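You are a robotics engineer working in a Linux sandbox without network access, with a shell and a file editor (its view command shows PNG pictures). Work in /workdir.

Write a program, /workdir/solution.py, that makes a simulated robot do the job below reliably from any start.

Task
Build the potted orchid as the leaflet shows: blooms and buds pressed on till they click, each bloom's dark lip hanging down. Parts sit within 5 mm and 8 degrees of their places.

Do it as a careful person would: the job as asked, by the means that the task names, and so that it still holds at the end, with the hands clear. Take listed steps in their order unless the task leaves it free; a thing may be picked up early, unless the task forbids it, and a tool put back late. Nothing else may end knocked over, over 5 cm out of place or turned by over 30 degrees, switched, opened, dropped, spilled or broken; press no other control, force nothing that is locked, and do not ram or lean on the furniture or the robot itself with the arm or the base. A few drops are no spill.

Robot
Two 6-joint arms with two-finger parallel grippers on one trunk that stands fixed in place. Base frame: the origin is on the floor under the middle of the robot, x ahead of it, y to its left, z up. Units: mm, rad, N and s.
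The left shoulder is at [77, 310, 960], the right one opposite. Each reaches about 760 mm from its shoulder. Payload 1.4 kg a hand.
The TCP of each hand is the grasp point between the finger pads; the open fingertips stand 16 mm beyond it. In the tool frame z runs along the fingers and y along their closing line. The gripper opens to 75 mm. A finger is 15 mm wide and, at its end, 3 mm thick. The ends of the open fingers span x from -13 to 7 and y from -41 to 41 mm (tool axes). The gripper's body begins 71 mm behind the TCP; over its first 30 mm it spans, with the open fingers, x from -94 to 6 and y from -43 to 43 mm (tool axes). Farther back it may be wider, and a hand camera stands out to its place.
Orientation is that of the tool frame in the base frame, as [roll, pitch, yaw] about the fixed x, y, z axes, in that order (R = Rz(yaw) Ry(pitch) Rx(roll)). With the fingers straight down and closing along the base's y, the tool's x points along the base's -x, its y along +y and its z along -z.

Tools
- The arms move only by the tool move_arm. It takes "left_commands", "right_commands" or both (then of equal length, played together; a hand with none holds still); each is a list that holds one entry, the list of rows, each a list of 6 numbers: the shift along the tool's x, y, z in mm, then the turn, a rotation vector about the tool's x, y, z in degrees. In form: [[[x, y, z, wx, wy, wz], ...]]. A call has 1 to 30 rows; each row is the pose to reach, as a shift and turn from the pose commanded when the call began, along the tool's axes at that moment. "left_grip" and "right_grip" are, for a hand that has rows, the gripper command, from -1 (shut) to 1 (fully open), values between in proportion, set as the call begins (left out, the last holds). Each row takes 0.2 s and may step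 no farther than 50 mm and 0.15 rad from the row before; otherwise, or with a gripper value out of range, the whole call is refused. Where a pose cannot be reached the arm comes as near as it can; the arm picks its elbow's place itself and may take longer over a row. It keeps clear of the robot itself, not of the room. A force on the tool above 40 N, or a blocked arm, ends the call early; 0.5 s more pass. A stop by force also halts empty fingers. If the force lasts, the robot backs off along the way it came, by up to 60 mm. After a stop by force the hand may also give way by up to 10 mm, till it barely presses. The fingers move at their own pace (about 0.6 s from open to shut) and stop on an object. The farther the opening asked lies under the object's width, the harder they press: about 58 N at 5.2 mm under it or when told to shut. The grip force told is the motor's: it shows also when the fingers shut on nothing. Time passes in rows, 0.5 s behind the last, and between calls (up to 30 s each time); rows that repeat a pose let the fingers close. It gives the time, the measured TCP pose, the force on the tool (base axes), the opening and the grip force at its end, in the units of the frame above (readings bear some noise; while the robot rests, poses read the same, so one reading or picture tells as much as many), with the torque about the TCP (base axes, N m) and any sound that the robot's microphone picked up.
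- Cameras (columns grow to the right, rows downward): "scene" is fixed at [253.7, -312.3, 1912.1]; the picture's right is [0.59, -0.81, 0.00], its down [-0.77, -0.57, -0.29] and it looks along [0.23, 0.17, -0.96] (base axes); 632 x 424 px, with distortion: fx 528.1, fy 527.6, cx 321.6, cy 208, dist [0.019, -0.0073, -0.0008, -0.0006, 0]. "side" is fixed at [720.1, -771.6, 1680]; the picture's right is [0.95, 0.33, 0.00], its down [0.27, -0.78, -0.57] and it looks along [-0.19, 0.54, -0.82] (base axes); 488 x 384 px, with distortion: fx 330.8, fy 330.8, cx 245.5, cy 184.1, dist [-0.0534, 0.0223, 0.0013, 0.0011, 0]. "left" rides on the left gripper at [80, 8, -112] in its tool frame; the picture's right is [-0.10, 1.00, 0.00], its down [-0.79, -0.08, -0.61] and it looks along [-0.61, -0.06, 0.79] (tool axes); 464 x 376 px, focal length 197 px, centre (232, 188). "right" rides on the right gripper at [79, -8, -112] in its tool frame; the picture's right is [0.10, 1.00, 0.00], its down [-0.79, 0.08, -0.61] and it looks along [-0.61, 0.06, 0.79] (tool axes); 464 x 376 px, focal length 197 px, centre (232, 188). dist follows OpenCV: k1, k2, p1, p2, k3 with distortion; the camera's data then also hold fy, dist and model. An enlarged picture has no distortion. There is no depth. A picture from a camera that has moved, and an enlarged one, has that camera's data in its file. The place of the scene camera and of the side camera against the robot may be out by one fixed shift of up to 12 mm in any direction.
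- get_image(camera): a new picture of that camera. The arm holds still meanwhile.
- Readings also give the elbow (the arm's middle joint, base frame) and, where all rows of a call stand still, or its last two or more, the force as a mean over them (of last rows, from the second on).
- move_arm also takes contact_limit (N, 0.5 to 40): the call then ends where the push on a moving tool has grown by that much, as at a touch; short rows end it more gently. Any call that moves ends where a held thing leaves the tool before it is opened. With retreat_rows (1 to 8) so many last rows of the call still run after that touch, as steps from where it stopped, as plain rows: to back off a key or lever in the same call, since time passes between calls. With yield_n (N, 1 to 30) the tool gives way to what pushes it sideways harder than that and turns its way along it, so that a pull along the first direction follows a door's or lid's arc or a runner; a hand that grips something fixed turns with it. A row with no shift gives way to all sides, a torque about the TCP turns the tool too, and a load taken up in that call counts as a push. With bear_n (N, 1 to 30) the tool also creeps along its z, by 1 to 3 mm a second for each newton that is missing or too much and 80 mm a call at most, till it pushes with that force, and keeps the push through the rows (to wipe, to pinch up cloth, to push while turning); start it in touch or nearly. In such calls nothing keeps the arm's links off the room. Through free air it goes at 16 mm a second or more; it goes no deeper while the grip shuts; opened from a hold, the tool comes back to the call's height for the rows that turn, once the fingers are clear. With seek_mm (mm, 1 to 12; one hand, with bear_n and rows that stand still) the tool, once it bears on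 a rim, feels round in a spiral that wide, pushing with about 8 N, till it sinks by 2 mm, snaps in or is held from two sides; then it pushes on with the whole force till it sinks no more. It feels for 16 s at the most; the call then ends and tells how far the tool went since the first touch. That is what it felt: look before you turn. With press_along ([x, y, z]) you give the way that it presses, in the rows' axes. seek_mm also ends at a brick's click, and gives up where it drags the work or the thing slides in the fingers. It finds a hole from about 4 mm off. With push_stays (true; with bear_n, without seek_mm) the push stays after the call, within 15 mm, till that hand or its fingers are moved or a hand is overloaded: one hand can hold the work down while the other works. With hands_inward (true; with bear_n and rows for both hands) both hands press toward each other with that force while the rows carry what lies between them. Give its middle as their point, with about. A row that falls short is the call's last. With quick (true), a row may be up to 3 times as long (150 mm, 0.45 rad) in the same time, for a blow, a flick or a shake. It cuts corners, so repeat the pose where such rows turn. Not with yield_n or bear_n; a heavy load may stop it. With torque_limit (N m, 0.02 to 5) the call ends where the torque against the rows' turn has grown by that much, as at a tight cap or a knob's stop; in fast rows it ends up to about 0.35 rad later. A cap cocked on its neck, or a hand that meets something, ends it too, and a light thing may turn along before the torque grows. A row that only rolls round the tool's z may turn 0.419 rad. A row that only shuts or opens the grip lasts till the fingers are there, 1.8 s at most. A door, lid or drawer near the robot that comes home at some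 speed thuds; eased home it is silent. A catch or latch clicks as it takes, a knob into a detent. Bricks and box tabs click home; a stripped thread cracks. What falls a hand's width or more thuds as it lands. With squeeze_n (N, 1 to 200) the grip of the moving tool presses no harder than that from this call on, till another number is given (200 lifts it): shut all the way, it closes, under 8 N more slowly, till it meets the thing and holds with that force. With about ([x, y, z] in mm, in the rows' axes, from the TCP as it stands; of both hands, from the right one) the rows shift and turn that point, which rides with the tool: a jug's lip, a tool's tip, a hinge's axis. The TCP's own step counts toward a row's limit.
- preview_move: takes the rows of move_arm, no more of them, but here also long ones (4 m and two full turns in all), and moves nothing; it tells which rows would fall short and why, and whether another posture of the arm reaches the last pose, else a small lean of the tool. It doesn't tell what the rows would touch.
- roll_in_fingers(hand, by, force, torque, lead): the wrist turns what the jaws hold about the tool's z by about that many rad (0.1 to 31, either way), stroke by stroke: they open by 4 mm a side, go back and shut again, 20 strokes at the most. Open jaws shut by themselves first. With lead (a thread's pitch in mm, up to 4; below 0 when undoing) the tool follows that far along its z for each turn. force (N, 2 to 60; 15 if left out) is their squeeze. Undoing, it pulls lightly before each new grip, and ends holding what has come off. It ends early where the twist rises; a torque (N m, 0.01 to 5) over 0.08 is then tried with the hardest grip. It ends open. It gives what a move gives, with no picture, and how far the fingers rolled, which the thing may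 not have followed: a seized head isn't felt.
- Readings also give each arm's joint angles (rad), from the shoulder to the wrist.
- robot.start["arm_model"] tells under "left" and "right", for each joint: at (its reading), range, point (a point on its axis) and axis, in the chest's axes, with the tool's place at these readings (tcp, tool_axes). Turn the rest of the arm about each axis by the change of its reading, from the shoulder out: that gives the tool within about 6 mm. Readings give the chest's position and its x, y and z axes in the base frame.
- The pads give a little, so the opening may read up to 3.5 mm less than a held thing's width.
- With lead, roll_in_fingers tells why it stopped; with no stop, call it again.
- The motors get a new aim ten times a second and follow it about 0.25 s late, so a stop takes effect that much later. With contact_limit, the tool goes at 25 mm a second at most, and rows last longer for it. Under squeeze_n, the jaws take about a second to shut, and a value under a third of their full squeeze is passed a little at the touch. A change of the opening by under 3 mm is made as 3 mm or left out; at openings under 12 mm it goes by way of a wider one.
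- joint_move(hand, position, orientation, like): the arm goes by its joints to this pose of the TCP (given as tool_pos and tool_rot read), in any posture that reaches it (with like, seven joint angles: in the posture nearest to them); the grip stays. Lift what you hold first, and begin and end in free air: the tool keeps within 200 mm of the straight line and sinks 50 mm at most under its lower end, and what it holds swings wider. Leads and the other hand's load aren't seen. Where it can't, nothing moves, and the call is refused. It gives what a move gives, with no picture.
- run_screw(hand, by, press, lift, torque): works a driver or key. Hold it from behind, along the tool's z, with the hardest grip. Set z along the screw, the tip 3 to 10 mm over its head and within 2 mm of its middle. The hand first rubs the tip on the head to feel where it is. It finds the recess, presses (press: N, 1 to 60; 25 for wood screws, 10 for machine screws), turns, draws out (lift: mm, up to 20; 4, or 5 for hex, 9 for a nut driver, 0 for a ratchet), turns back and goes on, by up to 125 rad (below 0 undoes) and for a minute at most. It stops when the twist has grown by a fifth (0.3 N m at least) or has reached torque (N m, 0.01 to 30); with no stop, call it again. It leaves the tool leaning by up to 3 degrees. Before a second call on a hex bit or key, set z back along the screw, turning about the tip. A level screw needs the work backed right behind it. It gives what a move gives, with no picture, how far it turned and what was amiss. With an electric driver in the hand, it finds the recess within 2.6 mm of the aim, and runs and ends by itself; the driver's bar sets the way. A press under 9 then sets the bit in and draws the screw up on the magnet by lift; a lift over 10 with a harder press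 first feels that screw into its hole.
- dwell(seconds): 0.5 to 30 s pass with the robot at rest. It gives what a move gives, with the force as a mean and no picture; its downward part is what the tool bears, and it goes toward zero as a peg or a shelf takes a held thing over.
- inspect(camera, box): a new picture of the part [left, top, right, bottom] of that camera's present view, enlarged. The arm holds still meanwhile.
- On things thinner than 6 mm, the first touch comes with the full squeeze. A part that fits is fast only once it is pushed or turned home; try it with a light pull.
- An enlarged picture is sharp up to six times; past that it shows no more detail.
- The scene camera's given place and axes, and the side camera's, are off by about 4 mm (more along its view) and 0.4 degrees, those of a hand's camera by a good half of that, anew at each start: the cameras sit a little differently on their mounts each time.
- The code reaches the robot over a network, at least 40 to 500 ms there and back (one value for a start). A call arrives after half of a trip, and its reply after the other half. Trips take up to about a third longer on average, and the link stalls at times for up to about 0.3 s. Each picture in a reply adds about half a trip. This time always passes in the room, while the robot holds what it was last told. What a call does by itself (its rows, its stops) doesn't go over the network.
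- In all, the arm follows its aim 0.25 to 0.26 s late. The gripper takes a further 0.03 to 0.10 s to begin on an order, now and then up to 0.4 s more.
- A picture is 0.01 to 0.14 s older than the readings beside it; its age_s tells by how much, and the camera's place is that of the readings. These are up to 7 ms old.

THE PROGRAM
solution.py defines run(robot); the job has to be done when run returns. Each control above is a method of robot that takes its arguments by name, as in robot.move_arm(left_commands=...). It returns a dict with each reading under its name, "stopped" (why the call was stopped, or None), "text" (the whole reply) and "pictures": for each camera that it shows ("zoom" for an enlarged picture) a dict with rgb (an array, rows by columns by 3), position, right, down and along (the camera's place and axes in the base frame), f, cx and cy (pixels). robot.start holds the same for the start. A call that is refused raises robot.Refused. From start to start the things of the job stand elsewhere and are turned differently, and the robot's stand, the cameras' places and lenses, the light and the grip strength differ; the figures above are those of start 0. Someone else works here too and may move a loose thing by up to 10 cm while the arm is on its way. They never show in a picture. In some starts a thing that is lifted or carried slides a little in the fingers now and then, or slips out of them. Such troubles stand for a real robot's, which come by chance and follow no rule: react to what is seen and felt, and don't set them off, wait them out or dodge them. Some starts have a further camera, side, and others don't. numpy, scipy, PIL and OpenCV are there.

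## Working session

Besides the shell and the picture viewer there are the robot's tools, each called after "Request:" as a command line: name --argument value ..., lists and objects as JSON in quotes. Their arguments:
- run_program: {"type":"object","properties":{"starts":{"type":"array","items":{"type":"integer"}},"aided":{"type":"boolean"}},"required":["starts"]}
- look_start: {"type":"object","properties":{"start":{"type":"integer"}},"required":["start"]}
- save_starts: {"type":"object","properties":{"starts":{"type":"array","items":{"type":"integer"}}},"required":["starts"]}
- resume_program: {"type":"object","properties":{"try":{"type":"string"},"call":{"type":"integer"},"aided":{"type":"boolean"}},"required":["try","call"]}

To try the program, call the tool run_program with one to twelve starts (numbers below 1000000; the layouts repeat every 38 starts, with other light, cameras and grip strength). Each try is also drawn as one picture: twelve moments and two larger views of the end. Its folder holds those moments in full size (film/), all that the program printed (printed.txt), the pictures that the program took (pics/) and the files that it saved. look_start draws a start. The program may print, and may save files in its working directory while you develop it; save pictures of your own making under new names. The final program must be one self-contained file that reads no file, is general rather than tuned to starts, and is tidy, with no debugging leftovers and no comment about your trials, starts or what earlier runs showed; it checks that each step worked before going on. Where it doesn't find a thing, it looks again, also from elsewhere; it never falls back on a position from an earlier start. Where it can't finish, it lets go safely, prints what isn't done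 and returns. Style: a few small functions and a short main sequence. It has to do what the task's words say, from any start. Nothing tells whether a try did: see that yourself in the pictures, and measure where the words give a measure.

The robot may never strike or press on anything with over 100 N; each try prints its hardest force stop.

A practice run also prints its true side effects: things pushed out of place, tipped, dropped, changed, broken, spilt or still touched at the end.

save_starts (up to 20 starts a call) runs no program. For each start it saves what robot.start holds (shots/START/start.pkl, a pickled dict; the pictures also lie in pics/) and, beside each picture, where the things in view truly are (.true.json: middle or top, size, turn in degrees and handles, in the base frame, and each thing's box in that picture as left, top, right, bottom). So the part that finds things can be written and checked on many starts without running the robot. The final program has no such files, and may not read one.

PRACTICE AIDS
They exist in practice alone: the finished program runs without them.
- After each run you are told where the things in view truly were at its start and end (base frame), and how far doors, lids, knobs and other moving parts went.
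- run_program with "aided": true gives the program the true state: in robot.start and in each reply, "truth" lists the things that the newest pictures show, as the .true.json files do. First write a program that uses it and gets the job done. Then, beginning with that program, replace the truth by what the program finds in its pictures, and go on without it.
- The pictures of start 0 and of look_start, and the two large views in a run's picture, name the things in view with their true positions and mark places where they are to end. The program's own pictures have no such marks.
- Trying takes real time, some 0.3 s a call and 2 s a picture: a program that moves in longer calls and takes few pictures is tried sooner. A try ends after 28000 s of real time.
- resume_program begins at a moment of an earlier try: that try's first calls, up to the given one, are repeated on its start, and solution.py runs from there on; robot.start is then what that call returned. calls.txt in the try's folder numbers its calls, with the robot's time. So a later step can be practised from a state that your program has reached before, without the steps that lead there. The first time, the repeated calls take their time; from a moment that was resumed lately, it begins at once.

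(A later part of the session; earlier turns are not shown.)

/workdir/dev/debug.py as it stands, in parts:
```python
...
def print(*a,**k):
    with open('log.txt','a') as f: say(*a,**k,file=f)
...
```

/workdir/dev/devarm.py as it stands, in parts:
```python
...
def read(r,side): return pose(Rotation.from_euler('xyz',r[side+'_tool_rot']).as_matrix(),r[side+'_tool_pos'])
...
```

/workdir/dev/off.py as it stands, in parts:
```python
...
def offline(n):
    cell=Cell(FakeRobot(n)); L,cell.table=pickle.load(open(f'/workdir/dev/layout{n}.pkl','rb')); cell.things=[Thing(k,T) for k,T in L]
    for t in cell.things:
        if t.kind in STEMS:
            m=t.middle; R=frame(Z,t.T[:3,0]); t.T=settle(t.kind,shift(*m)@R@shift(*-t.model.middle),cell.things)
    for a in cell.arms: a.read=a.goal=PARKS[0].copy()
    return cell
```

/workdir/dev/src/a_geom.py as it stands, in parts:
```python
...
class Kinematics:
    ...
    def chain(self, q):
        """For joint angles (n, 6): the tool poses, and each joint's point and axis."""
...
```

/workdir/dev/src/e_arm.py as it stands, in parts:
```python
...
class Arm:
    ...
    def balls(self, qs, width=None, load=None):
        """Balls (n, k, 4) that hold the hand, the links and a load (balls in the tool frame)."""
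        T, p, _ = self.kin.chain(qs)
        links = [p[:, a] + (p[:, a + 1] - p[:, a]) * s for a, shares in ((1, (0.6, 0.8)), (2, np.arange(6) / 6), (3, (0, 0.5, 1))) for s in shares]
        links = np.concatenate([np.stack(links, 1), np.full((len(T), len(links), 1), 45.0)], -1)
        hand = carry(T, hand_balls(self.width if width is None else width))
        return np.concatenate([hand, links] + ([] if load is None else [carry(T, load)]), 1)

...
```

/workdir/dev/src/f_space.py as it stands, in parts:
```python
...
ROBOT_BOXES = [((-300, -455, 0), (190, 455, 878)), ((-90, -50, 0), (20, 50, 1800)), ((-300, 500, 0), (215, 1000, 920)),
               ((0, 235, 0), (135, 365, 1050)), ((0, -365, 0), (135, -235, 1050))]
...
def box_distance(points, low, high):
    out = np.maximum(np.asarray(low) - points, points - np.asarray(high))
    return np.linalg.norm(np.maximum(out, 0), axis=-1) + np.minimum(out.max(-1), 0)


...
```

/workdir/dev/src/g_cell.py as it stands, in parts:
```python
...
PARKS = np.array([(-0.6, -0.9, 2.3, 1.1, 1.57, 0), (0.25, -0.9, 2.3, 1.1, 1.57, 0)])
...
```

```bash
cd /workdir; cat dev/src/e_arm.py; cat dev/off.py; cat dev/build.sh
```

```text
# ---------------------------------------------------------------- the arms

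PLAY = np.array([[6.2, 5, 5, 9, 14, 11], [0, 2.1, 2.3, 8.5, 0, 0]]) / 1000  # how far friction leaves each joint behind, and more for each N m
SAG = np.array([[0, 2, 0, 0, 0, 0], [0, -0.6, -0.7, 0, 0, 0]]) / 1000  # how far each joint has to be aimed off, and more for each N m
LEVER = np.array([500, 500, 400, 250, 200, 100])  # mm of travel for each radian of a joint
STIFFNESS = np.array([80, 80, 80, 10, 10, 10]) * 1000.0  # N mm for each radian that a joint is held off its aim
FULL_WIDTH = 75.0


def finger_balls():
    """Balls (x, y, z, radius) that hold the finger whose inner face is at y = 0."""
    balls = []
    for z, r in (13.5, 2), (10, 2.2), (6, 2.5), (2, 2.8), (-3, 3), (-9, 3.4), (-16, 4.5), (-25, 6.5), (-36, 9), (-50, 12), (-62, 14):
        low, high, inner = (np.interp(-z, -FINGER[:, 0], FINGER[:, i]) for i in (1, 2, 3))
        n = int((high - low - 2 * r) / (1.7 * r)) + 2
        balls += [(x, inner + r - 0.3, z, r + max(-z - 12, 0) / 15) for x in np.linspace(low + r, high - r, n)]
    return np.array(balls)


FINGER_BALLS = finger_balls()
BODY_BALLS = np.array([(x, y, -80, 11) for x in np.linspace(-85, -3, 7) for y in np.linspace(-35, 35, 6)]
                      + [(x, y, -96, 18) for x in np.linspace(-78, -10, 4) for y in (-30, 0, 30)]
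                      + [(-44, 0, z, 38) for z in (-125, -150, -180)] + [(88, y, -122, 17) for y in (-8, 8)]
                      + [(x, 0, -126, 16) for x in (5, 32, 59)])


def hand_balls(widths):
    """For each opening, balls that hold the hand."""
    finger = FINGER_BALLS + np.multiply.outer(np.atleast_1d(widths), [[0, 0.5, 0, 0]])
    return np.concatenate([finger, finger * [1, -1, 1, 1], np.broadcast_to(BODY_BALLS, (len(finger), *BODY_BALLS.shape))], 1)


def carry(T, balls):
    """Balls moved by poses (n, 4, 4)."""
    points = apply(T, balls[..., :3])
    return np.concatenate([points, np.broadcast_to(balls[..., 3:], (*points.shape[:2], 1))], -1)


def between(A, B, share):
    """The pose that part of the way from A to B, on a straight line."""
    return A @ untwist(twist(inv(A) @ B) * share)


def thing_balls(model, T, radius=2.0):
    points = apply(T, model.skin(5))
    return np.c_[points, np.full(len(points), radius)]


class Trouble(Exception):
    """A step that didn't go as planned."""


class Arm:
    """One arm with its camera. Its poses and joint angles are the true ones, as far as they are calibrated."""

    def __init__(self, robot, side):
        self.robot, self.side = robot, side
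        self.kin, self.nominal = Kinematics(robot.start, side), Kinematics(robot.start, side)
        self.offsets, self.backlash = np.zeros(6), 0.0
        self.trim, self.way = np.zeros(6), np.zeros(6)
        self.held, self.heard, self.adrift, self.setbacks = None, "", False, []
        self.update(robot.start)
        self.goal, self.command = self.read, self.nominal.forward(self.read)
        self.mount = self.given_mount = inv(self.command) @ camera_of(robot.start["pictures"][side])

    def update(self, reply):
        self.angles = list(reply[self.side + "_joint angles"])
        T = self.nominal.forward(np.array(self.angles)[Kinematics.JOINTS])
        self.read = self.nominal.inverse(pose(T[:3, :3], reply[self.side + "_tool_pos"]))[0][0]
        self.width = reply[self.side + "_width"]
        self.heard += "".join(line for line in reply["text"].splitlines() if "heard" in line)

    @property
    def q(self):
        return self.read + self.offsets + self.backlash * self.way * np.eye(6)[0]

    @property
    def T(self):
        return self.kin.forward(self.q)

    @property
    def aim(self):
        return self.kin.forward(self.goal + self.offsets)

    @property
    def eye(self):
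        return self.T @ self.mount

    @property
    def load(self):
        return self.held and thing_balls(self.held.model, self.held.local)

    def joints(self, T):
        qs, margin = self.kin.inverse(T)
        if margin.min() < 0.005:
            raise Trouble(f"a place is beyond the {self.side} arm's reach")
        return qs if T.ndim == 3 else qs[0]

    def balls(self, qs, width=None, load=None):
        """Balls (n, k, 4) that hold the hand, the links and a load (balls in the tool frame)."""
        T, p, _ = self.kin.chain(qs)
        links = [p[:, a] + (p[:, a + 1] - p[:, a]) * s for a, shares in ((1, (0.6, 0.8)), (2, np.arange(6) / 6), (3, (0, 0.5, 1))) for s in shares]
        links = np.concatenate([np.stack(links, 1), np.full((len(T), len(links), 1), 45.0)], -1)
        hand = carry(T, hand_balls(self.width if width is None else width))
        return np.concatenate([hand, links] + ([] if load is None else [carry(T, load)]), 1)

    def send(self, poses, **options):
        """Command poses, in as many rows and calls as that takes."""
        rows = []
        for T in poses:
            last = rows[-1] if rows else self.command
            n = int(max(np.array(gap(last, T)) / (46, 8))) + 1
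            rows += [between(last, T, (i + 1) / n) for i in range(n)]
        for chunk in np.array_split(np.array(rows), -(-len(rows) // 30)):
            steps = [(twist(inv(self.command) @ T) * np.repeat([1, 180 / np.pi], 3)).tolist() for T in chunk]
            reply = self.robot.move_arm(**{self.side + "_commands": [steps]}, **options)
            self.update(reply)
            self.command = chunk[-1]
            if reply["stopped"] or "out of reach" in reply["text"]:
                self.reset()
                raise Trouble(f"the {self.side} arm fell short: {reply['stopped'] or 'out of reach'}")

    def reset(self):
        """After a move that fell short, make the measured pose the commanded one."""
        self.goal, self.command, self.way, self.adrift = self.read, self.nominal.forward(self.read), np.zeros(6), True
        position, orientation = self.command[:3, 3].tolist(), Rotation.from_matrix(self.command[:3, :3]).as_euler("xyz").tolist()
        with contextlib.suppress(self.robot.Refused):
            self.update(self.robot.joint_move(hand=self.side, position=position, orientation=orientation, like=self.angles))
            self.adrift = False

    def bearing(self, qs):
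        """The torques (N m) that the arm's own weight puts on its joints."""
        T, p, axes = self.kin.chain(qs)
        masses = (1.2, (p[:, 1] + p[:, 2]) / 2, 1), (1.0, (p[:, 2] + p[:, 3]) / 2, 2), (0.6, p[:, 4], 3), (0.8, T[:, :3, 3] - 130 * T[:, :3, 2], 5)
        return sum(0.0098 * kg * np.sum(np.cross(at[:, None] - p, -Z) * axes, 2) * (np.arange(6) <= last) for kg, at, last in masses)

    def follow(self, path, learn=0.0, ahead=0.0):
        """Drive through joint angles, aiming past each by what friction holds back and by ahead; learn from where the arm ends."""
        if self.adrift:
            self.reset()
        aims, torques = [], self.bearing(path)
        plays, sags = PLAY[0] + PLAY[1] * np.abs(torques), SAG[0] + SAG[1] * torques + self.trim
        for q, play, sag, more in zip(path - self.offsets, plays, sags, np.broadcast_to(ahead, path.shape)):
            way = np.where(np.abs(q - self.goal) > 2e-4, np.sign(q - self.goal), self.way)
            if not aims and (way != self.way).any():
                aims.append(self.goal + sag + play * way)
            self.way, self.goal = way, q
            aims.append(q + more + sag + play * way - self.backlash * way * np.eye(6)[0])
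        self.send(self.nominal.chain(aims + aims[-1:])[0])
        self.trim = np.clip(self.trim + learn * (path[-1] - self.q), -0.015, 0.015)

    def line(self, A, B, step):
        """Joint angles that lead straight from one pose to another."""
        n = int(max(np.array(gap(A, B)) / (step, step / 2))) + 1
        return self.joints(np.array([between(A, B, (i + 1) / n) for i in range(n)]))

    def straight(self, T, step=4.0):
        self.follow(self.line(self.aim, T, step))

    def enter(self, T, way):
        """Go straight to a pose, and press on if the tool falls short along the way there."""
        self.straight(T, 3.5)
        for _ in range(2):
            short = (T[:3, 3] - self.T[:3, 3]) @ way
            if short > 1.3:
                self.straight(shift(*way * min(short, 4)) @ self.aim)

    def back_off(self, mm):
        self.straight(self.aim @ shift(z=-mm), 7.0)

    def approach(self, T, back, tolerance, point, tries=4):
        """Come to a pose from a short way back, again and again until a point of the tool is that near across the way."""
        start, way = shift(*back) @ T, unit(back)
        path = self.line(start, T, 3.0)
        short = path[-1] - self.joints(start)
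        path = path - np.outer(np.linspace(1, 0, len(path)), np.sign(short) * np.maximum(0.012 - np.abs(short), 0))
        for attempt in range(tries):
            self.follow(np.r_[self.line(self.aim, self.kin.forward(path[0]), 8.0), path], 0.7 if attempt < 2 else 0.4)
            miss = apply(self.T, point) - apply(T, point)
            if np.linalg.norm(miss - way * (miss @ way) * 0.7) < tolerance:
                return

    def relax(self):
        """Stop pressing, and stay where the tool is."""
        self.goal, self.way = self.read, np.zeros(6)
        self.follow(self.q[None])

    def wiggle(self, T, way, radius, force=0.0):
        """Go to a pose while the wrist circles, which frees a held part that catches on the edge of its hole.

        A force is built up meanwhile, with which the part's origin presses on along that way; the circles grow with it.
        """
        i, (_, points, axes) = np.arange(1, 19), self.kin.chain(self.q)
        slopes = np.cross(axes[0], self.held.T[:3, 3] - points[0])
        levers = np.maximum(np.linalg.norm(np.cross(slopes[3:5], way), axis=1), 110)
        pushed = force * np.minimum(i / 8, 1)
        circle = (radius + 0.6 * pushed) * np.minimum(np.minimum(i, i[-1] - i) / 2.5, 1) * np.exp(2j * np.pi * i / 9)
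        path = np.linspace(self.goal + self.offsets, self.joints(T), len(i) + 1)[1:]
        path[:, 3:5] += np.c_[circle.real, circle.imag] / levers
        self.follow(path, ahead=np.outer(pushed, slopes @ way / STIFFNESS))
        if force:
            self.relax()

    def grip(self, width, force=200):
        """Open or shut the fingers, pressing no harder than that."""
        options = {self.side + "_grip": float(np.clip(2 * width / FULL_WIDTH - 1, -1, 1)), "squeeze_n": force}
        self.send([self.command], **options)
        for _ in range(6):
            before = self.width
            if width and abs(before - width) < 1.5:
                return
            self.send([self.command])
            if abs(self.width - before) < 0.3:
                return

    def slacken(self):
        """Keep hold, but as lightly as the fingers can."""
        for force in 4, 1:
            self.send([self.command] * 3, **{self.side + "_grip": -1, "squeeze_n": force})

    def take(self, thing):
        self.held = thing
        thing.attach(self)

    def let_go(self, opening, parent=None):
        self.held.attach(parent)
        self.held = None
        self.grip(opening)
exec(open('/workdir/dev/common.py').read())
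class FakeRobot:
    def __init__(s,n): s.start=pickle.load(open(f'/workdir/shots/{n}/start.pkl','rb'))
def offline(n):
    cell=Cell(FakeRobot(n)); L,cell.table=pickle.load(open(f'/workdir/dev/layout{n}.pkl','rb')); cell.things=[Thing(k,T) for k,T in L]
    for t in cell.things:
        if t.kind in STEMS:
            m=t.middle; R=frame(Z,t.T[:3,0]); t.T=settle(t.kind,shift(*m)@R@shift(*-t.model.middle),cell.things)
    for a in cell.arms: a.read=a.goal=PARKS[0].copy()
    return cell
#!/bin/bash
cd /workdir; cat dev/src/*.py > solution.py
if [ -n "$1" ]; then cat dev/debug.py >> solution.py; for f in "$@"; do cat dev/$f.py >> solution.py; done; fi
python -m py_compile solution.py
```

```bash
cd /workdir; cat > /tmp/t1.py <<'E'
exec(open('/workdir/dev/off.py').read())
cell=offline(2)
for a in cell.arms:
  for P in PARKS:
    b=a.balls(P)[0]
    for i,c in enumerate(ROBOT_BOXES):
        d=box_distance(b[:,:3],*c)-b[:,3]
        print(a.side,P[0],i,d.min().round(1),d.argmin(),len(b),b[d.argmin()].round(0))
  print(a.kin.chain(PARKS[0])[1].round(0))
E
python /tmp/t1.py
```

```text
left -0.6 0 112.5 3 181 [168. 421. 993.   2.]
left -0.6 1 99.5 172 181 [ -94.  194. 1124.   45.]
left -0.6 2 105.1 3 181 [168. 421. 993.   2.]
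left -0.6 3 -17.6 170 181 [ -26.  241. 1059.   45.]
left -0.6 4 400.9 172 181 [ -94.  194. 1124.   45.]
left 0.25 0 113.3 57 181 [203. 223. 993.   2.]
left 0.25 1 204.4 107 181 [ 164.  218. 1060.   17.]
left 0.25 2 177.7 170 181 [ -41.  326. 1059.   45.]
left 0.25 3 -15.8 166 181 [  71.  305. 1051.   17.]
left 0.25 4 432.9 104 181 [ 207.  207. 1093.   17.]
[[[  60.  300.  919.]
  [  76.  311.  960.]
  [ -94.  194. 1124.]
  [  97.  325. 1225.]
  [ 159.  368. 1189.]
  [ 151.  362. 1137.]]]
right -0.6 0 112.5 57 181 [ 168. -421.  992.    2.]
right -0.6 1 99.6 172 181 [ -94. -195. 1124.   45.]
right -0.6 2 678.9 172 181 [ -94. -195. 1124.   45.]
right -0.6 3 401.0 172 181 [ -94. -195. 1124.   45.]
right -0.6 4 -17.6 170 181 [ -26. -241. 1059.   45.]
right 0.25 0 113.2 3 181 [ 203. -223.  993.    2.]
right 0.25 1 204.4 53 181 [ 164. -218. 1060.   17.]
right 0.25 2 710.0 49 181 [ 221. -204. 1104.   17.]
right 0.25 3 432.9 50 181 [ 207. -207. 1093.   17.]
right 0.25 4 -15.9 165 181 [  71. -305. 1051.   17.]
[[[  60. -300.  919.]
  [  76. -311.  960.]
  [ -94. -195. 1124.]
  [  97. -325. 1225.]
  [ 159. -368. 1189.]
  [ 151. -362. 1137.]]]
```

```bash
cd /workdir; cat dev/src/h_plan.py
```

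```text
# ---------------------------------------------------------------- where the parts belong

class Seat:
    """A part's pose in the part that takes it. It goes in by depth against that part's z; the hand may leave it short by slack."""

    def __init__(self, kind, base, T, depth, slack):
        self.kind, self.base, self.T, self.depth, self.slack = kind, base, T, depth, slack
        self.variants = np.array([T @ turn(Z, roll) for roll in range(0, 360, 20 if kind == "bud" else 360)])

    def offset(self, thing, base):
        """How far a thing is out of this seat: across (mm), along (mm) and in angle (degrees)."""
        T = inv(base.T) @ thing.T
        miss = T[:3, 3] - self.T[:3, 3]
        return np.hypot(*miss[:2]), miss[2], angle(T[:3, 2], Z) if self.kind == "bud" else gap(T, self.T)[1]


def leaflet_steps():
    """The seats in the leaflet's order: long leaves, short leaves, then each spike with its blooms and its bud."""
    seats = [Seat(kind, "pot", turn(Z, heading) @ shift(out, 0, SOIL - LEAF_DEPTH), LEAF_DEPTH, 2)
             for kind, heading, out in (("long leaf", 90, 34), ("long leaf", -90, 34), ("short leaf", 0, 28), ("short leaf", 180, 28))]
    for spike, y in ("tall spike", 14), ("short spike", -14):
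        seats.append(Seat(spike, "pot", frame(-X, -Y, (0, y, SOIL - SPIKE_DEPTH)), SPIKE_DEPTH, 2))
        seats += [Seat("bloom" if root else "bud", spike, shift(x, y, COLLAR), PEG_TIP - COLLAR, 4.2) for x, y, root in PEGS[spike]]
    return seats


LEAF_DEPTH, SPIKE_DEPTH = 22.0, 35.0
SEATS = leaflet_steps()


def finished_plant(T):
    """The pot at T and all parts as they will sit in it."""
    parts = [Thing("pot", T)]
    for seat in SEATS:
        parts.append(Thing(seat.kind, seat.T, next(part for part in parts if part.kind == seat.base)))
    return parts


# ---------------------------------------------------------------- choosing grasps and places

BACK_OFF = 40.0  # mm from which the fingers come straight to a grasp
LIFT = 35.0 * Z
HOVER = 20.0  # mm short of its hole at which a part is first looked at
PINCH_ROOM = 18.0  # mm by which the fingers open wider than what they pinch
WEAK = 2.6  # the cost from which a grasp will do for carrying, but not for pushing a part home
POT_ROOM = 14.0  # mm kept free beside the pot's way


def grip_sites(kind):
    """Where the fingers can hold a thing: middle, closing direction, width, and how much less it is liked."""
    if kind == "bloom":
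        return [((0, 0, 13.5), (np.cos(a), np.sin(a), 0), 44.5, 0) for a in np.radians(range(0, 180, 10))]
    if kind == "bud":
        rolled = [(np.sin(a), np.cos(a), 0) for a in np.radians([0, 15, -15, 30, -30])]
        return [((0, 0, z), y, width, cost + abs(y[0])) for y in rolled for z, width, cost in ((17, 15.4, 0), (7, 10, 0.3))]
    if "leaf" in kind:
        rib, normal, half = BLADES[kind]
        return ([((x, 0, z), Y, 14, -x / 8) for x in (0, -2) for z in (33, 30, 27)] + [((0, 0, z), X, 5, 0.3) for z in (31, 28)]
                + [(rib[i], Y + normal[i] * roll, 2 * half[i] / np.hypot(1, roll), WEAK + 2 * abs(roll))
                   for i, roll in ((5, 0), (6, 0), (7, 0), (6, 0.3), (6, -0.3), (6, 0.55), (6, -0.55))]
                + [(rib[i] + Y * side * (half[i] - 8), normal[i], 2.5, WEAK + i / 20) for i in (3, 5, 7) for side in (1, -1)])
    stem, sites = STEMS[kind], [((0, 39, 0), X, 10, 0.5)]
    for i in range(8, 130, 8):
        across = np.cross(unit(stem[i + 1] - stem[i - 1]), Z)
        sites += [(stem[i], across * np.cos(a) + Z * np.sin(a), 6, abs(i - 45) / 60 + abs(a)) for a in np.radians([0, 20, -20, 40, -40])]
    return sites + [((x, y, 2), (np.cos(a), np.sin(a), 0), 9.5, np.hypot(x, y) / 150)
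                    for x, y, _ in PEGS[kind] for a in np.radians(range(0, 180, 15))]


def between_pads(points, spare=1.5):
    """The opening at which the fingers meet some points (tool frame), if they come a little off."""
    x, y, z = points.T
    low, high, inner = (np.interp(spare - z, -FINGER[:, 0], FINGER[:, i]) for i in (1, 2, 3))
    return 2 * (np.abs(y) - inner)[(z < FINGER[0, 0] + spare) & (x > low - spare) & (x < high + spare)].max(initial=0)


class Grasps:
    """Tool poses in a thing's frame that hold it, with the fingers' width, their opening before and after, and a cost."""

    def __init__(self, kind):
        rows = [(frame(y, X if abs(y[0]) < 0.9 else Z, c) @ turn(Z, a) @ turn(X, flip) @ shift(-1.5, 0, -depth), w, cost + (depth > 8) * 0.3)
                for c, y, w, cost in grip_sites(kind) for a in range(0, 360, 6) for flip in (90, -90) for depth in (11.5, 7)]
        T, width, cost = (np.array(v) for v in zip(*rows))
        tree, keep = cKDTree(MODELS[kind].skin(1.2)), np.flatnonzero((np.abs(T[:, 2, 2]) > 0.45) | (kind not in STEMS))
        for back, wider, least in (0, 1, -0.6), (0, 15, 2.5), (12, 15, 2.5), (25, 15, 2.5):
            parts = np.array_split(keep, len(keep) // 1000 + 1)
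            keep = np.concatenate([k[gap_to(tree, carry(T[k] @ shift(z=-back), hand_balls(width[k] + wider)), 3).min(1) > least] for k in parts])
        if "leaf" in kind:
            keep = [k for k in keep if cost[k] >= WEAK or between_pads(apply(inv(T[k]), tree.data)) < width[k] + 0.8]
        self.T, self.width, self.cost = T[keep], width[keep], cost[keep]
        self.opening, self.release = self.width + 15, np.maximum(self.width + 9, 14)
        if kind == "bloom":
            self.cost += np.arccos(-self.T[:, 2, 2].clip(-1, 1))


grasps_of = functools.lru_cache(None)(Grasps)


class Station:
    """Poses, any of which will do, at which a hand takes or leaves a thing; the way out from there, and the obstacles."""

    def __init__(self, poses, away, space, firm=False):
        self.poses, self.away, self.space, self.firm = np.reshape(poses, (-1, 4, 4)), away, space, firm

    def crowding(self, arm, poses, openings):
        """For tool poses there: a cost for lack of room, infinite where the hand can't come and go."""
        cost, left = np.zeros(len(poses)), np.arange(len(poses))
        for out, back, least in (0, 0, -2.6), (0, BACK_OFF, 4), (1, 0, 2), (0, 4, 0), (0, 18, 1.5), (0.5, 0, 1):
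            if len(left) and (self.away.any() or not out):
                room = self.space.room(arm, shift(*out * self.away) @ poses[left] @ shift(z=-back), openings[left], enough=least + 4)
                cost[left] += np.where(room > least, (least + 4 - room) / 8, np.inf)
                left = left[room > least]
        for pivot in (-7, 7) if self.firm and len(left) else ():
            room = self.space.room(arm, poses[left] @ shift(z=9) @ turn(Y, pivot) @ shift(z=-9), openings[left], enough=0)
            cost[left] += np.clip(-1 - room, 0, 4) / 2.5
        return cost


def seat_station(table, seat, plant):
    """Where a hand leaves a part in its seat, on a plant built so far."""
    base, short = next(part for part in plant if part.kind == seat.base), seat.slack / 2
    return Station(base.T @ shift(z=short) @ seat.variants, base.T[:3, 2] * (seat.depth - short + HOVER), Space(table, plant), True)


def strain(arm, poses):
    """For tool poses: a cost for being near the end of the arm's reach, infinite beyond, or near where it had a setback."""
    qs, margin = arm.kin.inverse(poses)
    cost = 6 * np.maximum(0.3 - margin, 0) + sum(1.5 * np.maximum(1 - travel(qs, q) / 300, 0) for q in arm.setbacks)
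    return np.where(margin > 0.05, cost, np.inf).reshape(poses.shape[:-2])


def rank(arm, cost, stops, wanted=1):
    """Costs of options that each take the hand to some stops (station, tool poses, openings), the cheapest few at least."""
    cost = cost + sum(strain(arm, poses) for _, poses, _ in stops)
    order, total = np.argsort(cost, kind="stable")[:np.isfinite(cost).sum()], np.full(len(cost), np.inf)
    for i in range(0, len(order), 100):
        part = order[i:i + 100]
        if (total < cost[part[0]] + 0.4).sum() >= wanted:
            break
        total[part] = cost[part]
        for station, poses, openings in stops:
            part = part[np.isfinite(total[part])]
            total[part] += station.crowding(arm, poses[part], np.broadcast_to(openings, len(cost))[part])
    return total


def rank_grasps(arm, kind, start=None, goal=None, wanted=1):
    """For each grasp, the cost of taking a thing at one station and of leaving it at another; either may be left out."""
    grasps, n = grasps_of(kind), len(goal.poses) if goal else 1
    k = np.tile(np.arange(len(grasps.T)), n)
    stops = [(start, start.poses @ grasps.T[k], grasps.opening[k])] if start else []
    stops += [(goal, (goal.poses[:, None] @ grasps.T).reshape(-1, 4, 4), grasps.release[k])] if goal else []
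    cost = np.where((grasps.cost >= WEAK) & bool(goal and goal.firm), np.inf, grasps.cost)
    return rank(arm, cost[k], stops, wanted).reshape(n, -1).min(0)


def cheapest(arms, costs):
    """Cost, arm and number of the best option, given a function that tells an arm's costs."""
    options = [(np.r_[costs(arm), np.inf], arm) for arm in arms]
    return min(((cost.min(), arm, cost.argmin()) for cost, arm in options), key=lambda option: option[0])


def some_of(costs, n, rng):
    """The numbers of up to n finite costs, mostly of the cheapest."""
    return np.argsort(costs + rng.exponential(0.7, len(costs)))[:min(n, np.isfinite(costs).sum())]


def beside_hand(cell, kind, local, width, costs):
    """The costs of grasps, with more for coming near a hand that holds the thing at local, and then opens and draws back."""
    grasps, k, total = grasps_of(kind), some_of(costs, 250, cell.rng), np.full(len(costs), np.inf)
    giver = carry(np.array([shift(z=-back) for back in (0, 0, 15, 30)]), hand_balls(width + np.array([0, 15, 15, 15])))
    space = Space(cell.table, [], giver.reshape(-1, 4), berth=0)
    total[k] = costs[k] + 1 + (local @ grasps.T[k])[:, 2, 2]
    for back in 0, 20, 40:
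        k = k[np.isfinite(total[k])]
        room = space.clearance(carry(local @ grasps.T[k] @ shift(z=-back), hand_balls(grasps.opening[k])), 12, False)
        total[k] += np.where(room > 3, (12 - room) / 12, np.inf)
    return total


def rank_relays(cell, arm, kind, start, goal):
    """For some grasps, the cost of taking a thing at one station and of handing it over for the other hand to leave at another."""
    grasps, first = grasps_of(kind), rank_grasps(arm, kind, start, wanted=60)
    second, total = rank_grasps(cell.other(arm), kind, goal=goal, wanted=100), np.full(len(first), np.inf)
    for k in some_of(first, 20, cell.rng):
        total[k] = first[k] / 2 + beside_hand(cell, kind, inv(grasps.T[k]), grasps.width[k], second).min()
    return total


def best_grasp(cell, thing, goal, arms=None, relayed=False):
    start, ranking = Station(thing.T, LIFT * thing.loose, cell.space(without=[thing])), functools.partial(rank_relays, cell) if relayed else rank_grasps
    return cheapest(arms or cell.arms, lambda arm: ranking(arm, thing.kind, start, goal))


def find_meeting(cell, giver, goal):
    """A tool pose in mid-air at which the other hand can take over what a hand holds, and its grasp, which suits a goal."""
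    thing, taker, space, grasps = giver.held, cell.other(giver), cell.space(), grasps_of(giver.held.kind)
    costs = beside_hand(cell, thing.kind, thing.local, giver.width, rank_grasps(taker, thing.kind, goal=goal, wanted=300))
    ks, poses = some_of(2 * costs, 25, cell.rng), np.tile(np.eye(4), (12000, 1, 1))
    poses[:, :3, :3] = Rotation.random(len(poses), cell.rng).as_matrix()
    poses[:, :3, 3] = cell.rng.uniform((cell.table[0, 0] + 80, -300, TABLE + 80), (600, 300, TABLE + 400), (len(poses), 3))
    poses = poses[np.isfinite(strain(giver, poses))]
    cost = costs[ks] + (strain(giver, poses) + poses[:, 2, 3] / 300)[:, None] + strain(taker, poses[:, None] @ thing.local @ grasps.T[ks])
    best = np.argsort(cost.min(1, initial=np.inf))[:400]
    for i in best[space.room(giver, poses[best], giver.width, giver.load, 25) >= 25]:
        if np.isfinite(cost[i]).any():
            k, backs = ks[cost[i].argmin()], np.array([shift(z=-back) for back in (0, 40, 80)])
            coming, giving = poses[i] @ thing.local @ grasps.T[k] @ backs, Space(cell.table, [], giver.balls(giver.joints(poses[i]))[0], berth=0)
            if min(space.room(giver, poses[i] @ backs, giver.width).min(), space.room(taker, coming, grasps.opening[k]).min(),
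                   4 * giving.room(taker, coming, grasps.opening[k]).min()) > 11:
                return poses[i], k
    raise Trouble(f"the hands can't pass a {thing.kind} on")


def best_pose(cell, poses, cost, opening, space):
    """The arm and the one of some tool poses that suit best."""
    cost, arm, k = cheapest(cell.arms, lambda arm: rank(arm, cost, [(Station(poses, 0 * Z, space), poses, opening)]))
    if np.isinf(cost):
        raise Trouble("no hand gets to where it should press")
    return arm, poses[k]


def resting_places(cell, thing, up, shunned=np.zeros((0, 3))):
    """Poses in which a thing could be laid down that way up, clear of all else, of the boards and of some shunned points."""
    others = [t for t in cell.things if t is not thing and t.kind not in ("pad", "leaflet")]
    tree = cKDTree(np.concatenate([t.skin for t in others] + [shunned])[:, :2])
    paper = cKDTree(cell.all("leaflet")[0].skin)
    rng, low, high = cell.rng, cell.table[0] + 40, (700, cell.table[1, 1] - 40)
    poses = np.array([shift(*rng.uniform(low, high), 0) @ level(up, rng.uniform(0, 360)) @ shift(*-thing.model.middle) for _ in range(6000)])
    points = apply(poses, thing.model.skin(9))
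    points[..., 2] += TABLE - points[..., 2].min()
    free = inside(cell.table, points).min(1) > 25
    if "spike" not in thing.kind:
        free &= ground(cell.things, points, 6).max(1) == ground(cell.things, points, -6).min(1)
    free[free] = tree.query(points[free][..., :2], distance_upper_bound=20)[0].min(1) > 18
    free[free] = paper.query(points[free], distance_upper_bound=50)[0].min(1) > 45
    return np.array([settle(thing.kind, T, cell.things) for T in poses[free][:1200]]).reshape(-1, 4, 4)


def handiness(arm, places, kind, costs, rng):
    """For resting poses of one tilt: how well an arm gets there with some of the grasps that have a finite cost (0: not at all)."""
    grasps, which = grasps_of(kind), np.flatnonzero(np.isfinite(costs))
    balls = carry(places[0] @ grasps.T[which], hand_balls(grasps.opening[which]))
    which = which[(balls[..., 2] - balls[..., 3]).min(1, initial=FAR) > apply(places[0], MODELS[kind].vertices)[:, 2].min() - 2]
    if not len(which):
        return np.zeros(len(places))
    which = which[some_of(costs[which], 70, rng)]
    return np.exp(-costs[which] - 2 * strain(arm, places[:, None] @ grasps.T[which])).sum(1)


def find_stopover(cell, thing, goal, shunned=np.zeros((0, 3)), future=()):
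    """A station to lay a thing down at, from which it can go on to a goal, or at least is easy to take. future: parts to come."""
    kind, now, later = thing.kind, cell.space(without=[thing]), cell.space(without=[thing], more=future)
    start = Station(thing.T, LIFT, now)
    for up in LAID[kind], min(RESTS[kind], key=lambda up: angle(up, thing.T[2, :3])):
        places = resting_places(cell, thing, up, np.concatenate([shunned] + [part.skin for part in future]))
        for aim in (goal, None) if len(places) else ():
            there = sum(handiness(arm, places, kind, rank_grasps(arm, kind, start, wanted=300), cell.rng) for arm in cell.arms)
            costs = [rank_grasps(arm, kind, goal=aim, wanted=300) if aim else grasps_of(kind).cost for arm in cell.arms]
            score = np.minimum(there, 0.3) * np.sqrt(sum(handiness(arm, places, kind, cost, cell.rng) for arm, cost in zip(cell.arms, costs)))
            for T in places[some_of(-4 * np.log(score + 1e-30), 15, cell.rng)]:
                stopover, onward = Station(T, LIFT, now), Station(T, LIFT, later)
                if all(cheapest(cell.arms, lambda arm: rank_grasps(arm, kind, a, b))[0] < np.inf for a, b in ((start, stopover), (onward, aim))):
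                    return stopover
    raise Trouble(f"no hand gets hold of a {kind}")


def find_spare_place(cell, arm):
    """A resting pose for what a hand holds, however it holds it."""
    thing, space, options = arm.held, cell.space(), []
    for up in RESTS[thing.kind]:
        places = resting_places(cell, thing, up)
        poses = shift(z=LIFT[2]) @ places @ inv(thing.local)
        room = space.room(arm, poses, arm.width + 20, enough=LIFT[2])
        cost = strain(arm, poses) - room / 8 + angle(up, LAID[thing.kind]) / 60 - np.minimum(inside(cell.table, places[:, :3, 3]), 120) / 60
        options += [(c, T) for c, T in zip(cost[room > 5], places[room > 5])]
    if not options:
        raise Trouble(f"there is no room to lay down a {thing.kind}")
    return min(options, key=lambda option: option[0])[1]


@functools.lru_cache(None)
def pinch_poses(kind):
    """Tool poses, in the frame of a bloom or bud on its peg, with a finger before it and one behind the peg; their costs and span."""
    top = MODELS[kind].vertices[:, 2].max() + 2
    rows = [(shift(z=top / 2 - 3.5) @ turn(Z, heading) @ turn(X, 90 + tilt) @ turn(Z, roll) @ shift(z=tilt / 20 - 11) @ turn(Z, flip) @ shift(-1.5),
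             tilt / 12 + abs(roll) / 10) for heading in range(0, 360, 5) for tilt in (0, 7, 14) for roll in (0, -7, 7) for flip in (0, 180)]
    return *(np.array(v) for v in zip(*rows)), top + 7


def clear_pinches(table, kind, T, rest):
    """The pinches of a part seated at T that keep the hand off the rest of the plant, and their costs."""
    poses, cost, span = pinch_poses(kind)
    poses, space = T @ poses, Space(table, rest)
    keep = np.flatnonzero(poses[:, 2, 2] < 0.2)
    for wider, back, least in (3, 0, -1), (PINCH_ROOM, 0, 1.5), (PINCH_ROOM, 16, 1.5), (PINCH_ROOM, 32, 2):
        keep = keep[space.clearance(carry(poses[keep] @ shift(z=-back), hand_balls(span + wider)), 3, False) > least] if len(keep) else keep
    return poses[keep], cost[keep]


def pot_path(start, end):
    """Poses on the pot's way to its place; the last stretch goes straight toward the robot."""
    before = shift(np.clip(start[0, 3] - end[0, 3], 0, 25)) @ end
    legs = [(A, B, int(max(np.array(gap(A, B)) / (5, 3))) + 1) for A, B in ((start, before), (before, end))]
    return np.array([between(A, B, (i + 1) / n) for A, B, n in legs for i in range(n)])


def pot_track(start, end):
    """Points that the pot's sides sweep over on its way."""
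    sides = [apply(turn(Z, a), box([50.5], np.linspace(-50.5, 50.5, 15), [0])) for a in range(0, 360, 90)]
    return apply(pot_path(start, end), np.concatenate(sides)).reshape(-1, 3)


def in_track(thing, track):
    return cKDTree(track[:, :2]).query(apply(thing.T, thing.model.skin(5))[:, :2], distance_upper_bound=POT_ROOM)[0].min() < POT_ROOM


def choose_pot_place(cell):
    """Where the pot can be dragged to so that the arms reach its slots from above and pinch every peg, with few things in the way."""
    plant = finished_plant(shift(z=TABLE))
    needs = [clear_pinches(cell.table, part.kind, part.T, plant[:i]) for i, part in enumerate(plant) if part.kind in ("bloom", "bud")]
    needs.append((np.array([shift(-24, 0, TABLE + SOIL + 20) @ turn(Y, 180) @ turn(Z, roll) for roll in (0, 180)]), 0))
    nearest = max([apply(rack.T, rack.model.vertices)[:, 0].max() for rack in cell.all("rack")] + [cell.table[0, 0] + 120]) + 58
    near = [t for t in cell.things if t.loose and np.linalg.norm(t.middle - cell.pot.middle) < 350 + t.model.radius]

    @functools.lru_cache(None)
    def reach(x, y, yaw):
        T = shift(x, y) @ turn(Z, yaw)
        return min(max((arm.kin.inverse(T @ poses)[1] - 0.03 * cost).max() for arm in cell.arms) for poses, cost in needs)

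    def merit(x, y, yaw):
        track = pot_track(cell.pot.T, shift(x, y, TABLE) @ turn(Z, yaw))
        if (ground(cell.things, track, 4) > TABLE).any():
            return -1
        effort = sum(0.02 + 0.04 * ("spike" in t.kind) for t in near if in_track(t, track)) + abs(y - cell.pot.T[1, 3]) / 8e3 + abs(yaw) / 1e3
        return min(reach(x, y, yaw - 2.5), reach(x, y, yaw + 2.5), 0.2) - effort

    x, y, yaw = max(box(max(nearest, 430) + np.arange(0, 60, 18), range(-165, 166, 15), range(-10, 11, 5)), key=lambda place: merit(*place))
    return shift(x, y, TABLE) @ turn(Z, yaw)
```

```bash
cd /workdir; cat dev/src/j_hand.py
```

```text
# ---------------------------------------------------------------- taking things and laying them down

GRIP_FORCES = {"bloom": 20, "bud": 25, "long leaf": 35, "short leaf": 35, "tall spike": 45, "short spike": 45}


def come_in(arm, P):
    """Bring the fingers from their back-off to the tool pose P."""
    arm.approach(P @ shift(z=-20), -12 * P[:3, 2], 1.3, 10 * Z, 3)
    arm.enter(P, P[:3, 2])


def grasp(cell, arm, thing, k):
    """Shut the fingers on a thing with one of its grasps."""
    grasps = grasps_of(thing.kind)
    P = thing.T @ grasps.T[k]
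    arm.grip(grasps.opening[k])
    cell.go(arm, arm.joints(P @ shift(z=-BACK_OFF)))
    come_in(arm, P)
    arm.grip(0, GRIP_FORCES[thing.kind])
    if not -7 < arm.width - grasps.width[k] < 4:
        arm.grip(grasps.opening[k])
        arm.back_off(BACK_OFF)
        raise Trouble(f"the fingers missed a {thing.kind}")
    arm.take(thing)
    thing.local = shift(y=-apply(thing.local, apply(grasps.T[k], 9 * Z))[1]) @ thing.local


def check_hold(cell, arm):
    """See how the thing lies in the hand, or that it is gone."""
    thing = arm.held
    if not look(cell, [arm], [thing], apply(arm.T, 12 * Z), min(thing.model.radius + 18, 70)):
        arm.let_go(arm.width + 15)
        cell.forget(thing)
        raise Trouble(f"a {thing.kind} isn't in the hand")


def pick_up(cell, thing, goal, relayed=False):
    """Lift a thing with a grasp that suits a goal. Return the arm, or None if a close look shows that there is no such grasp."""
    cost, arm, k = best_grasp(cell, thing, goal, relayed=relayed)
    if cost < np.inf:
        examine(cell, arm, thing, thing.T @ grasps_of(thing.kind).T[k])
        cost, arm, k = best_grasp(cell, thing, goal, [arm], relayed)
    if cost == np.inf:
        return None
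    grasp(cell, arm, thing, k)
    arm.straight(shift(*LIFT) @ arm.aim, 5.0)
    check_hold(cell, arm)
    return arm


def hand_over(cell, giver, goal):
    """Pass the held thing to the other hand, which takes it so that it can go to a goal. Return that arm."""
    thing, taker, grasps = giver.held, cell.other(giver), grasps_of(giver.held.kind)
    T, k = find_meeting(cell, giver, goal)
    cell.go(giver, giver.joints(T))
    check_hold(cell, giver)
    cell.go(taker, taker.joints(thing.T @ grasps.T[k] @ shift(z=-BACK_OFF)))
    if not look(cell, [taker, giver], [thing], apply(thing.T @ grasps.T[k], 9 * Z), min(thing.model.radius + 18, 70)):
        raise Trouble(f"the {taker.side} camera doesn't see the {thing.kind} in the other hand")
    grasp(cell, taker, thing, k)
    giver.let_go(giver.width + 15, taker)
    giver.back_off(BACK_OFF)
    check_hold(cell, taker)
    return taker


def release(cell, arm, base=None):
    """Open as far as there is room, and draw back."""
    openings = np.maximum(arm.width + np.array([20, 16, 11]), 14)
    room = cell.space().clearance(carry(np.tile(arm.T, (3, 1, 1)), hand_balls(openings)), 2, False)
    arm.let_go(openings[room.argmax()], base)
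    arm.back_off(BACK_OFF)


def lay_down(cell, arm, T):
    """Lay the held thing down at a pose, or as near above it as the hand can go."""
    cell.go(arm, arm.joints(shift(*LIFT) @ T @ inv(arm.held.local)))
    check_hold(cell, arm)
    P = T @ inv(arm.held.local)
    balls = carry(P[None], hand_balls(arm.width + 12))[0]
    sunk = (ground(cell.things, balls[:, :3]) + balls[:, 3] - balls[:, 2]).max()
    arm.enter(shift(z=max(sunk, 0) + 0.5) @ P, -Z)
    release(cell, arm)


def move_aside(cell, thing, goal, *limits):
    """Lay a thing down where it is easier to take on to a goal."""
    stopover = find_stopover(cell, thing, goal, *limits)
    arm = pick_up(cell, thing, stopover)
    if arm:
        lay_down(cell, arm, stopover.poses[0])


def fetch(cell, kind, goal):
    """Take a loose thing of a kind, leftmost first, so that it can go to a goal: directly, by way of the other hand, or by stopovers."""
    for _ in range(6):
        things, options = [t for t in cell.all(kind) if t.loose] or sweep(cell, kind), []
        for relayed in False, True:
            if all(cost > WEAK for cost, _, _ in options):
                options += [(best_grasp(cell, t, goal, relayed=relayed)[0], t, relayed) for t in things]
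        cost, thing, relayed = min(options, key=lambda option: option[0] - option[1].middle[1] / 300)
        if cost == np.inf:
            move_aside(cell, min(things, key=lambda t: best_grasp(cell, t, None)[0]), goal)
        elif arm := pick_up(cell, thing, goal, relayed):
            return hand_over(cell, arm, goal) if relayed else arm
    raise Trouble(f"no grasp takes a {kind} to its place")


# ---------------------------------------------------------------- moving the pot

POT_GRIPS = [(shift(z=SOIL - 5) @ turn(Z, yaw) @ turn(Y, 180 - tilt) @ shift(-1, 0, -15), 53.5 if yaw % 180 else 65.5)
             for yaw in range(0, 360, 90) for tilt in range(-5, 46, 10)]  # fingertips in two opposite slots, and their opening


def clear_away(cell, place, track):
    """Move aside what lies in the pot's track, or without a track, what would be out of reach beside the plant."""
    plant = finished_plant(place)
    for thing in [t for t in cell.things if t.loose]:
        last = max(i for i, seat in enumerate(SEATS) if seat.kind == thing.kind)
        future = plant[:last + 1]
        for _ in range(3):
            later = Station(thing.T, LIFT, cell.space(without=[thing], more=future))
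            if len(track):
                if not in_track(thing, track):
                    break
            elif cheapest(cell.arms, lambda arm: rank_grasps(arm, thing.kind, later))[0] < np.inf:
                break
            move_aside(cell, thing, seat_station(cell.table, SEATS[last], future), track, future)


def choose_pot_grip(cell, path):
    """The arm, grip and opening that take the pot farthest along a path, and that part of the path."""
    space, options = cell.space(without=[cell.pot]), []
    for arm in cell.arms:
        for grip, opening in POT_GRIPS:
            poses = np.r_[[shift(z=30) @ cell.pot.T, cell.pot.T], path] @ grip
            margin = np.where(space.room(arm, poses, opening) > 8, arm.kin.inverse(poses)[1], 0)
            n = np.r_[margin > 0.08, False].argmin()
            options.append((n + margin[:n].min(initial=1), arm, grip, opening, path[:max(n - 2, 0)]))
    _, arm, grip, opening, stretch = max(options, key=lambda option: option[0])
    if not len(stretch):
        raise Trouble("no hand can move the pot")
    return arm, grip, opening, stretch


def sight_soil(cell, arms):
    if not look(cell, arms, [cell.pot], apply(cell.pot.T, SOIL * Z), 70):
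        raise Trouble("the pot isn't where it was")


def drag_pot(cell, path):
    """Hook the fingertips into two slots, and slide the pot along a path as far as that grip allows."""
    pot = cell.pot
    arm, grip, opening, path = choose_pot_grip(cell, path)
    cell.park(cell.other(arm))
    arm.grip(opening)
    cell.go(arm, arm.joints(shift(z=28) @ pot.T @ grip))
    for height in 14, 9:
        sight_soil(cell, [arm])
        arm.approach(shift(z=height) @ pot.T @ grip, 10 * Z, 0.8, 15 * Z, 3)
    try:
        arm.enter(pot.T @ grip, -Z)
        arm.grip(0, 40)
        if abs(arm.width - opening + 3.5) > 2.5:
            raise Trouble("the fingertips missed the pot's slots")
        held = inv(arm.T) @ pot.T
        arm.follow(arm.joints(shift(z=2) @ path @ inv(held)))
        for _ in range(5):
            pot.T = settle("pot", frame(Z, (arm.T @ held)[:3, 0], (arm.T @ held)[:3, 3]), [])
            sight_soil(cell, [arm])
            held, behind = inv(arm.T) @ pot.T, twist(inv(pot.T) @ path[-1]) * [1, 1, 0, 0, 0, 1]
            if np.hypot(*behind[:2]) < 3 and abs(behind[5]) < 0.025:
                break
            arm.straight(pot.T @ untwist(0.9 * behind) @ inv(pot.T) @ arm.aim, 3.0)
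    finally:
        arm.straight(arm.T)
        arm.grip(opening)
        arm.straight(shift(z=35) @ arm.aim, 5.0)
    sight_soil(cell, [arm])


def place_pot(cell):
    """Bring the pot to where both hands can work on the whole plant."""
    place = choose_pot_place(cell)
    clear_away(cell, place, pot_track(cell.pot.T, place))
    for _ in range(5):
        if np.less(gap(cell.pot.T, place), (7, 3)).all():
            return
        drag_pot(cell, pot_path(cell.pot.T, place))
    raise Trouble("the pot doesn't get to its place")


# ---------------------------------------------------------------- putting parts in

def mouth(seat, base):
    """The frame at which a part first meets its seat; z is the way out."""
    return base.T @ shift(*seat.T[:3, 3] + seat.depth * Z)


def watch_seat(cell, arm, seat, elsewhere=False):
    M = mouth(seat, cell.one(seat.base))
    heights, slant = ([4, 22], 0.6) if seat.base == "pot" else ([-6, 7], 0.15)
    return watch(cell, arm, apply(M, box([-4, 4], [-4, 4], heights)), M[:3, 2], slant, elsewhere)


def sight_seat(cell, arms, seat, thing):
    """Locate a part and what takes it; tell whether both are seen."""
    base = cell.one(seat.base)
    point = (mouth(seat, base)[:3, 3] + (thing.T[:3, 3] if seat.base == "pot" else thing.middle)) / 2
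    return look(cell, arms, [base, thing], point + (12 * Z if seat.base == "pot" else 0), 75 if seat.base == "pot" else 48)


def sight_held(cell, arms, seat):
    """Locate the held part and what takes it; the other camera moves if it has to."""
    for second_try in False, True:
        if (not second_try or watch_seat(cell, arms[-1], seat, True)) and sight_seat(cell, arms, seat, arms[0].held):
            return
    raise Trouble(f"the {seat.kind} isn't seen at its seat")


def choose_variant(cell, arm, seat):
    """The way round in which the held part goes into its seat most easily, or None if it lies badly in the hand."""
    base, space = cell.one(seat.base), cell.space()
    poses = [base.T @ shift(z=height) @ seat.variants @ inv(arm.held.local) for height in (seat.slack, seat.depth + HOVER)]
    room = np.minimum(*[space.room(arm, T, arm.width + 11, enough=8) for T in poses])
    merit = room - 2 * np.minimum(strain(arm, poses[0]), 2) - travel(arm.kin.inverse(poses[1])[0], arm.q) / 400
    return seat.variants[merit.argmax()] if room[merit.argmax()] > -3 else None


def nearest_variant(seat, thing, base):
    return min(seat.variants, key=lambda variant: gap(base.T @ variant, thing.T)[1])


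def trial_pose(base, variant, misses):
    """A part's seated pose; after misses, one that is a little aside, each time another way."""
    return base.T @ shift(*turn(Z, 137 * misses)[:3, 0] * min(0.4 * misses, 1.6)) @ variant


def work_in(cell, arms, seat, variant):
    """Work the held part into its seat by short pushes, looking after each. Where it catches, try again a little aside."""
    arm, thing, base, firm = arms[0], arms[0].held, cell.one(seat.base), seat.base == "pot"
    last, stuck, pushes, misses, hover = np.inf, 0, 0, 0, 5 if firm else 2
    for _ in range(30):
        across, along, degrees = seat.offset(thing, base)
        stuck, last, inside_by = stuck + 1 if along > last - 0.7 else 0, along, seat.depth - along
        way, goal, to_tool = base.T[:3, 2], trial_pose(base, variant, misses), inv(thing.local)
        astray = np.linalg.norm(np.cross(goal[:3, 3] - thing.T[:3, 3], way))
        if along < seat.slack and across < (5 if firm else 3) and degrees < 4.5 + stuck or inside_by > 15 and stuck > 2:
            return
        if firm and inside_by > 5.5 and across < 5:
            goal[:3, 3] = apply(thing.T, variant[2, :3] * inside_by / 2) - way * (inside_by / 2 + min(along + 3, 14))
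            arm.wiggle(goal @ to_tool, -way, 1.2, min(3.0 * stuck + 2, 12))
        elif pushes < (5 if firm and inside_by > 1.5 else 3) and inside_by > -4 - hover and astray < (3 if pushes else 1.5 + 0.5 * firm) and degrees < 4 + pushes:
            step = 4.5 + (0 if firm else 1.5 * pushes) - min(inside_by, 0)
            force = min(4.0 * pushes, 12) if firm and inside_by > -0.7 else 0
            arm.wiggle(shift(*way * max(along - step, -1 - 2 * stuck)) @ goal @ to_tool, -way, 1.2 + 0.3 * pushes, force)
            pushes += 1
        else:
            misses, pushes, last = misses + (pushes > 0), 0, np.inf
            arm.approach(shift(*way * (seat.depth + hover)) @ trial_pose(base, variant, misses) @ to_tool, 10 * way, 0.7 + 0.6 * firm, thing.local[:3, 3], 3)
        sight_held(cell, arms, seat)
    raise Trouble(f"the {seat.kind} doesn't go in")


def ease_off(cell, arms, seat, rest):
    """Let a spike that was pushed back come forward to its rest pose, and slacken the grip; else it flings the part off."""
    arm, spike = arms[0], cell.one(seat.base)
    for _ in range(5):
        bent = (inv(spike.T @ seat.T) @ rest @ seat.T)[2, 3]
        if bent < 1.5 or seat.offset(arm.held, spike)[1] > 3.1:
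            break
        arm.straight(shift(*spike.T[:3, 2] * np.clip(bent / 2, 1.5, 3)) @ arm.aim, 0.6)
        sight_held(cell, arms, seat)
    arm.slacken()


def put_in(cell, arm, seat, engaged=False):
    """Take the held part to its seat, unless it is engaged there already; work it in while the other camera watches, and let go."""
    thing, base, helper = arm.held, cell.one(seat.base), cell.other(arm)
    arms, variant = [arm, helper], nearest_variant(seat, thing, base) if engaged else choose_variant(cell, arm, seat)
    if variant is None:
        raise Trouble(f"the {seat.kind} lies badly in the hand")
    if not engaged:
        cell.go(arm, arm.joints(base.T @ shift(z=seat.depth + HOVER) @ variant @ inv(thing.local)))
    try:
        if not watch_seat(cell, helper, seat):
            raise Trouble(f"the {helper.side} camera can't watch the {seat.kind} go in")
        sight_held(cell, arms, seat)
        rest = base.T
        work_in(cell, arms, seat, variant)
        if seat.base != "pot":
            ease_off(cell, arms, seat, rest)
    except Trouble:
        arm.straight(shift(*base.T[:3, 2] * max(seat.depth + HOVER - seat.offset(thing, base)[1], 0)) @ arm.aim)
        raise
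    arm.relax()
    release(cell, arm, base)
    thing.local[:2, 3] = seat.T[:2, 3]
    cell.seated[seat] = thing
    return arms


def check_seat(cell, arms, seat):
    """How far a part is out of its seat (along, degrees), seen from where some cameras are or else from elsewhere; None if it isn't there."""
    thing = cell.seated[seat]
    nearest = min(cell.arms, key=lambda arm: np.linalg.norm(arm.eye[:3, 3] - thing.middle))
    for arm, elsewhere in (None, False), (nearest, False), (cell.other(nearest), False), (nearest, True):
        if (watch_seat(cell, arm, seat, elsewhere) if arm else arms) and sight_seat(cell, [arm] if arm else arms, seat, thing):
            across, along, degrees = seat.offset(thing, thing.parent)
            if across < 5 and along < seat.depth:
                return along, degrees
        thing.local = nearest_variant(seat, thing, thing.parent)
    return None


def regrip(cell, seat):
    """Take hold of a part that sits askew or short, and work it in again."""
    thing = cell.seated[seat]
    cost, arm, k = best_grasp(cell, thing, None)
    if cost == np.inf:
        raise Trouble(f"no hand gets at the {seat.kind} in its seat")
    grasp(cell, arm, thing, k)
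    del cell.seated[seat]
    return put_in(cell, arm, seat, engaged=True)


def pinch(cell, seat, effort):
    """Squeeze a bloom or bud onto its peg, harder and harder till it clicks. Return the arm."""
    thing = cell.seated[seat]
    spike, opening = thing.parent, pinch_poses(seat.kind)[2] + PINCH_ROOM
    poses, cost = clear_pinches(cell.table, seat.kind, spike.T @ seat.T, [t for t in cell.plant if t is not thing])
    arm, P = best_pose(cell, poses, cost + effort * cell.rng.random(len(cost)), opening, cell.space())
    on_spike = inv(spike.T) @ P
    arm.grip(opening)
    cell.go(arm, arm.joints(P @ shift(z=-BACK_OFF)))
    sight_seat(cell, [arm], seat, thing)
    come_in(arm, spike.T @ on_spike)
    arm.heard = ""
    for force in 34, 45, 58:
        if "snap" not in arm.heard:
            arm.grip(0, force)
    if "snap" in arm.heard:
        thing.clicked, thing.local = True, nearest_variant(seat, thing, spike)
    arm.grip(opening)
    arm.back_off(BACK_OFF)
    return [arm]
```

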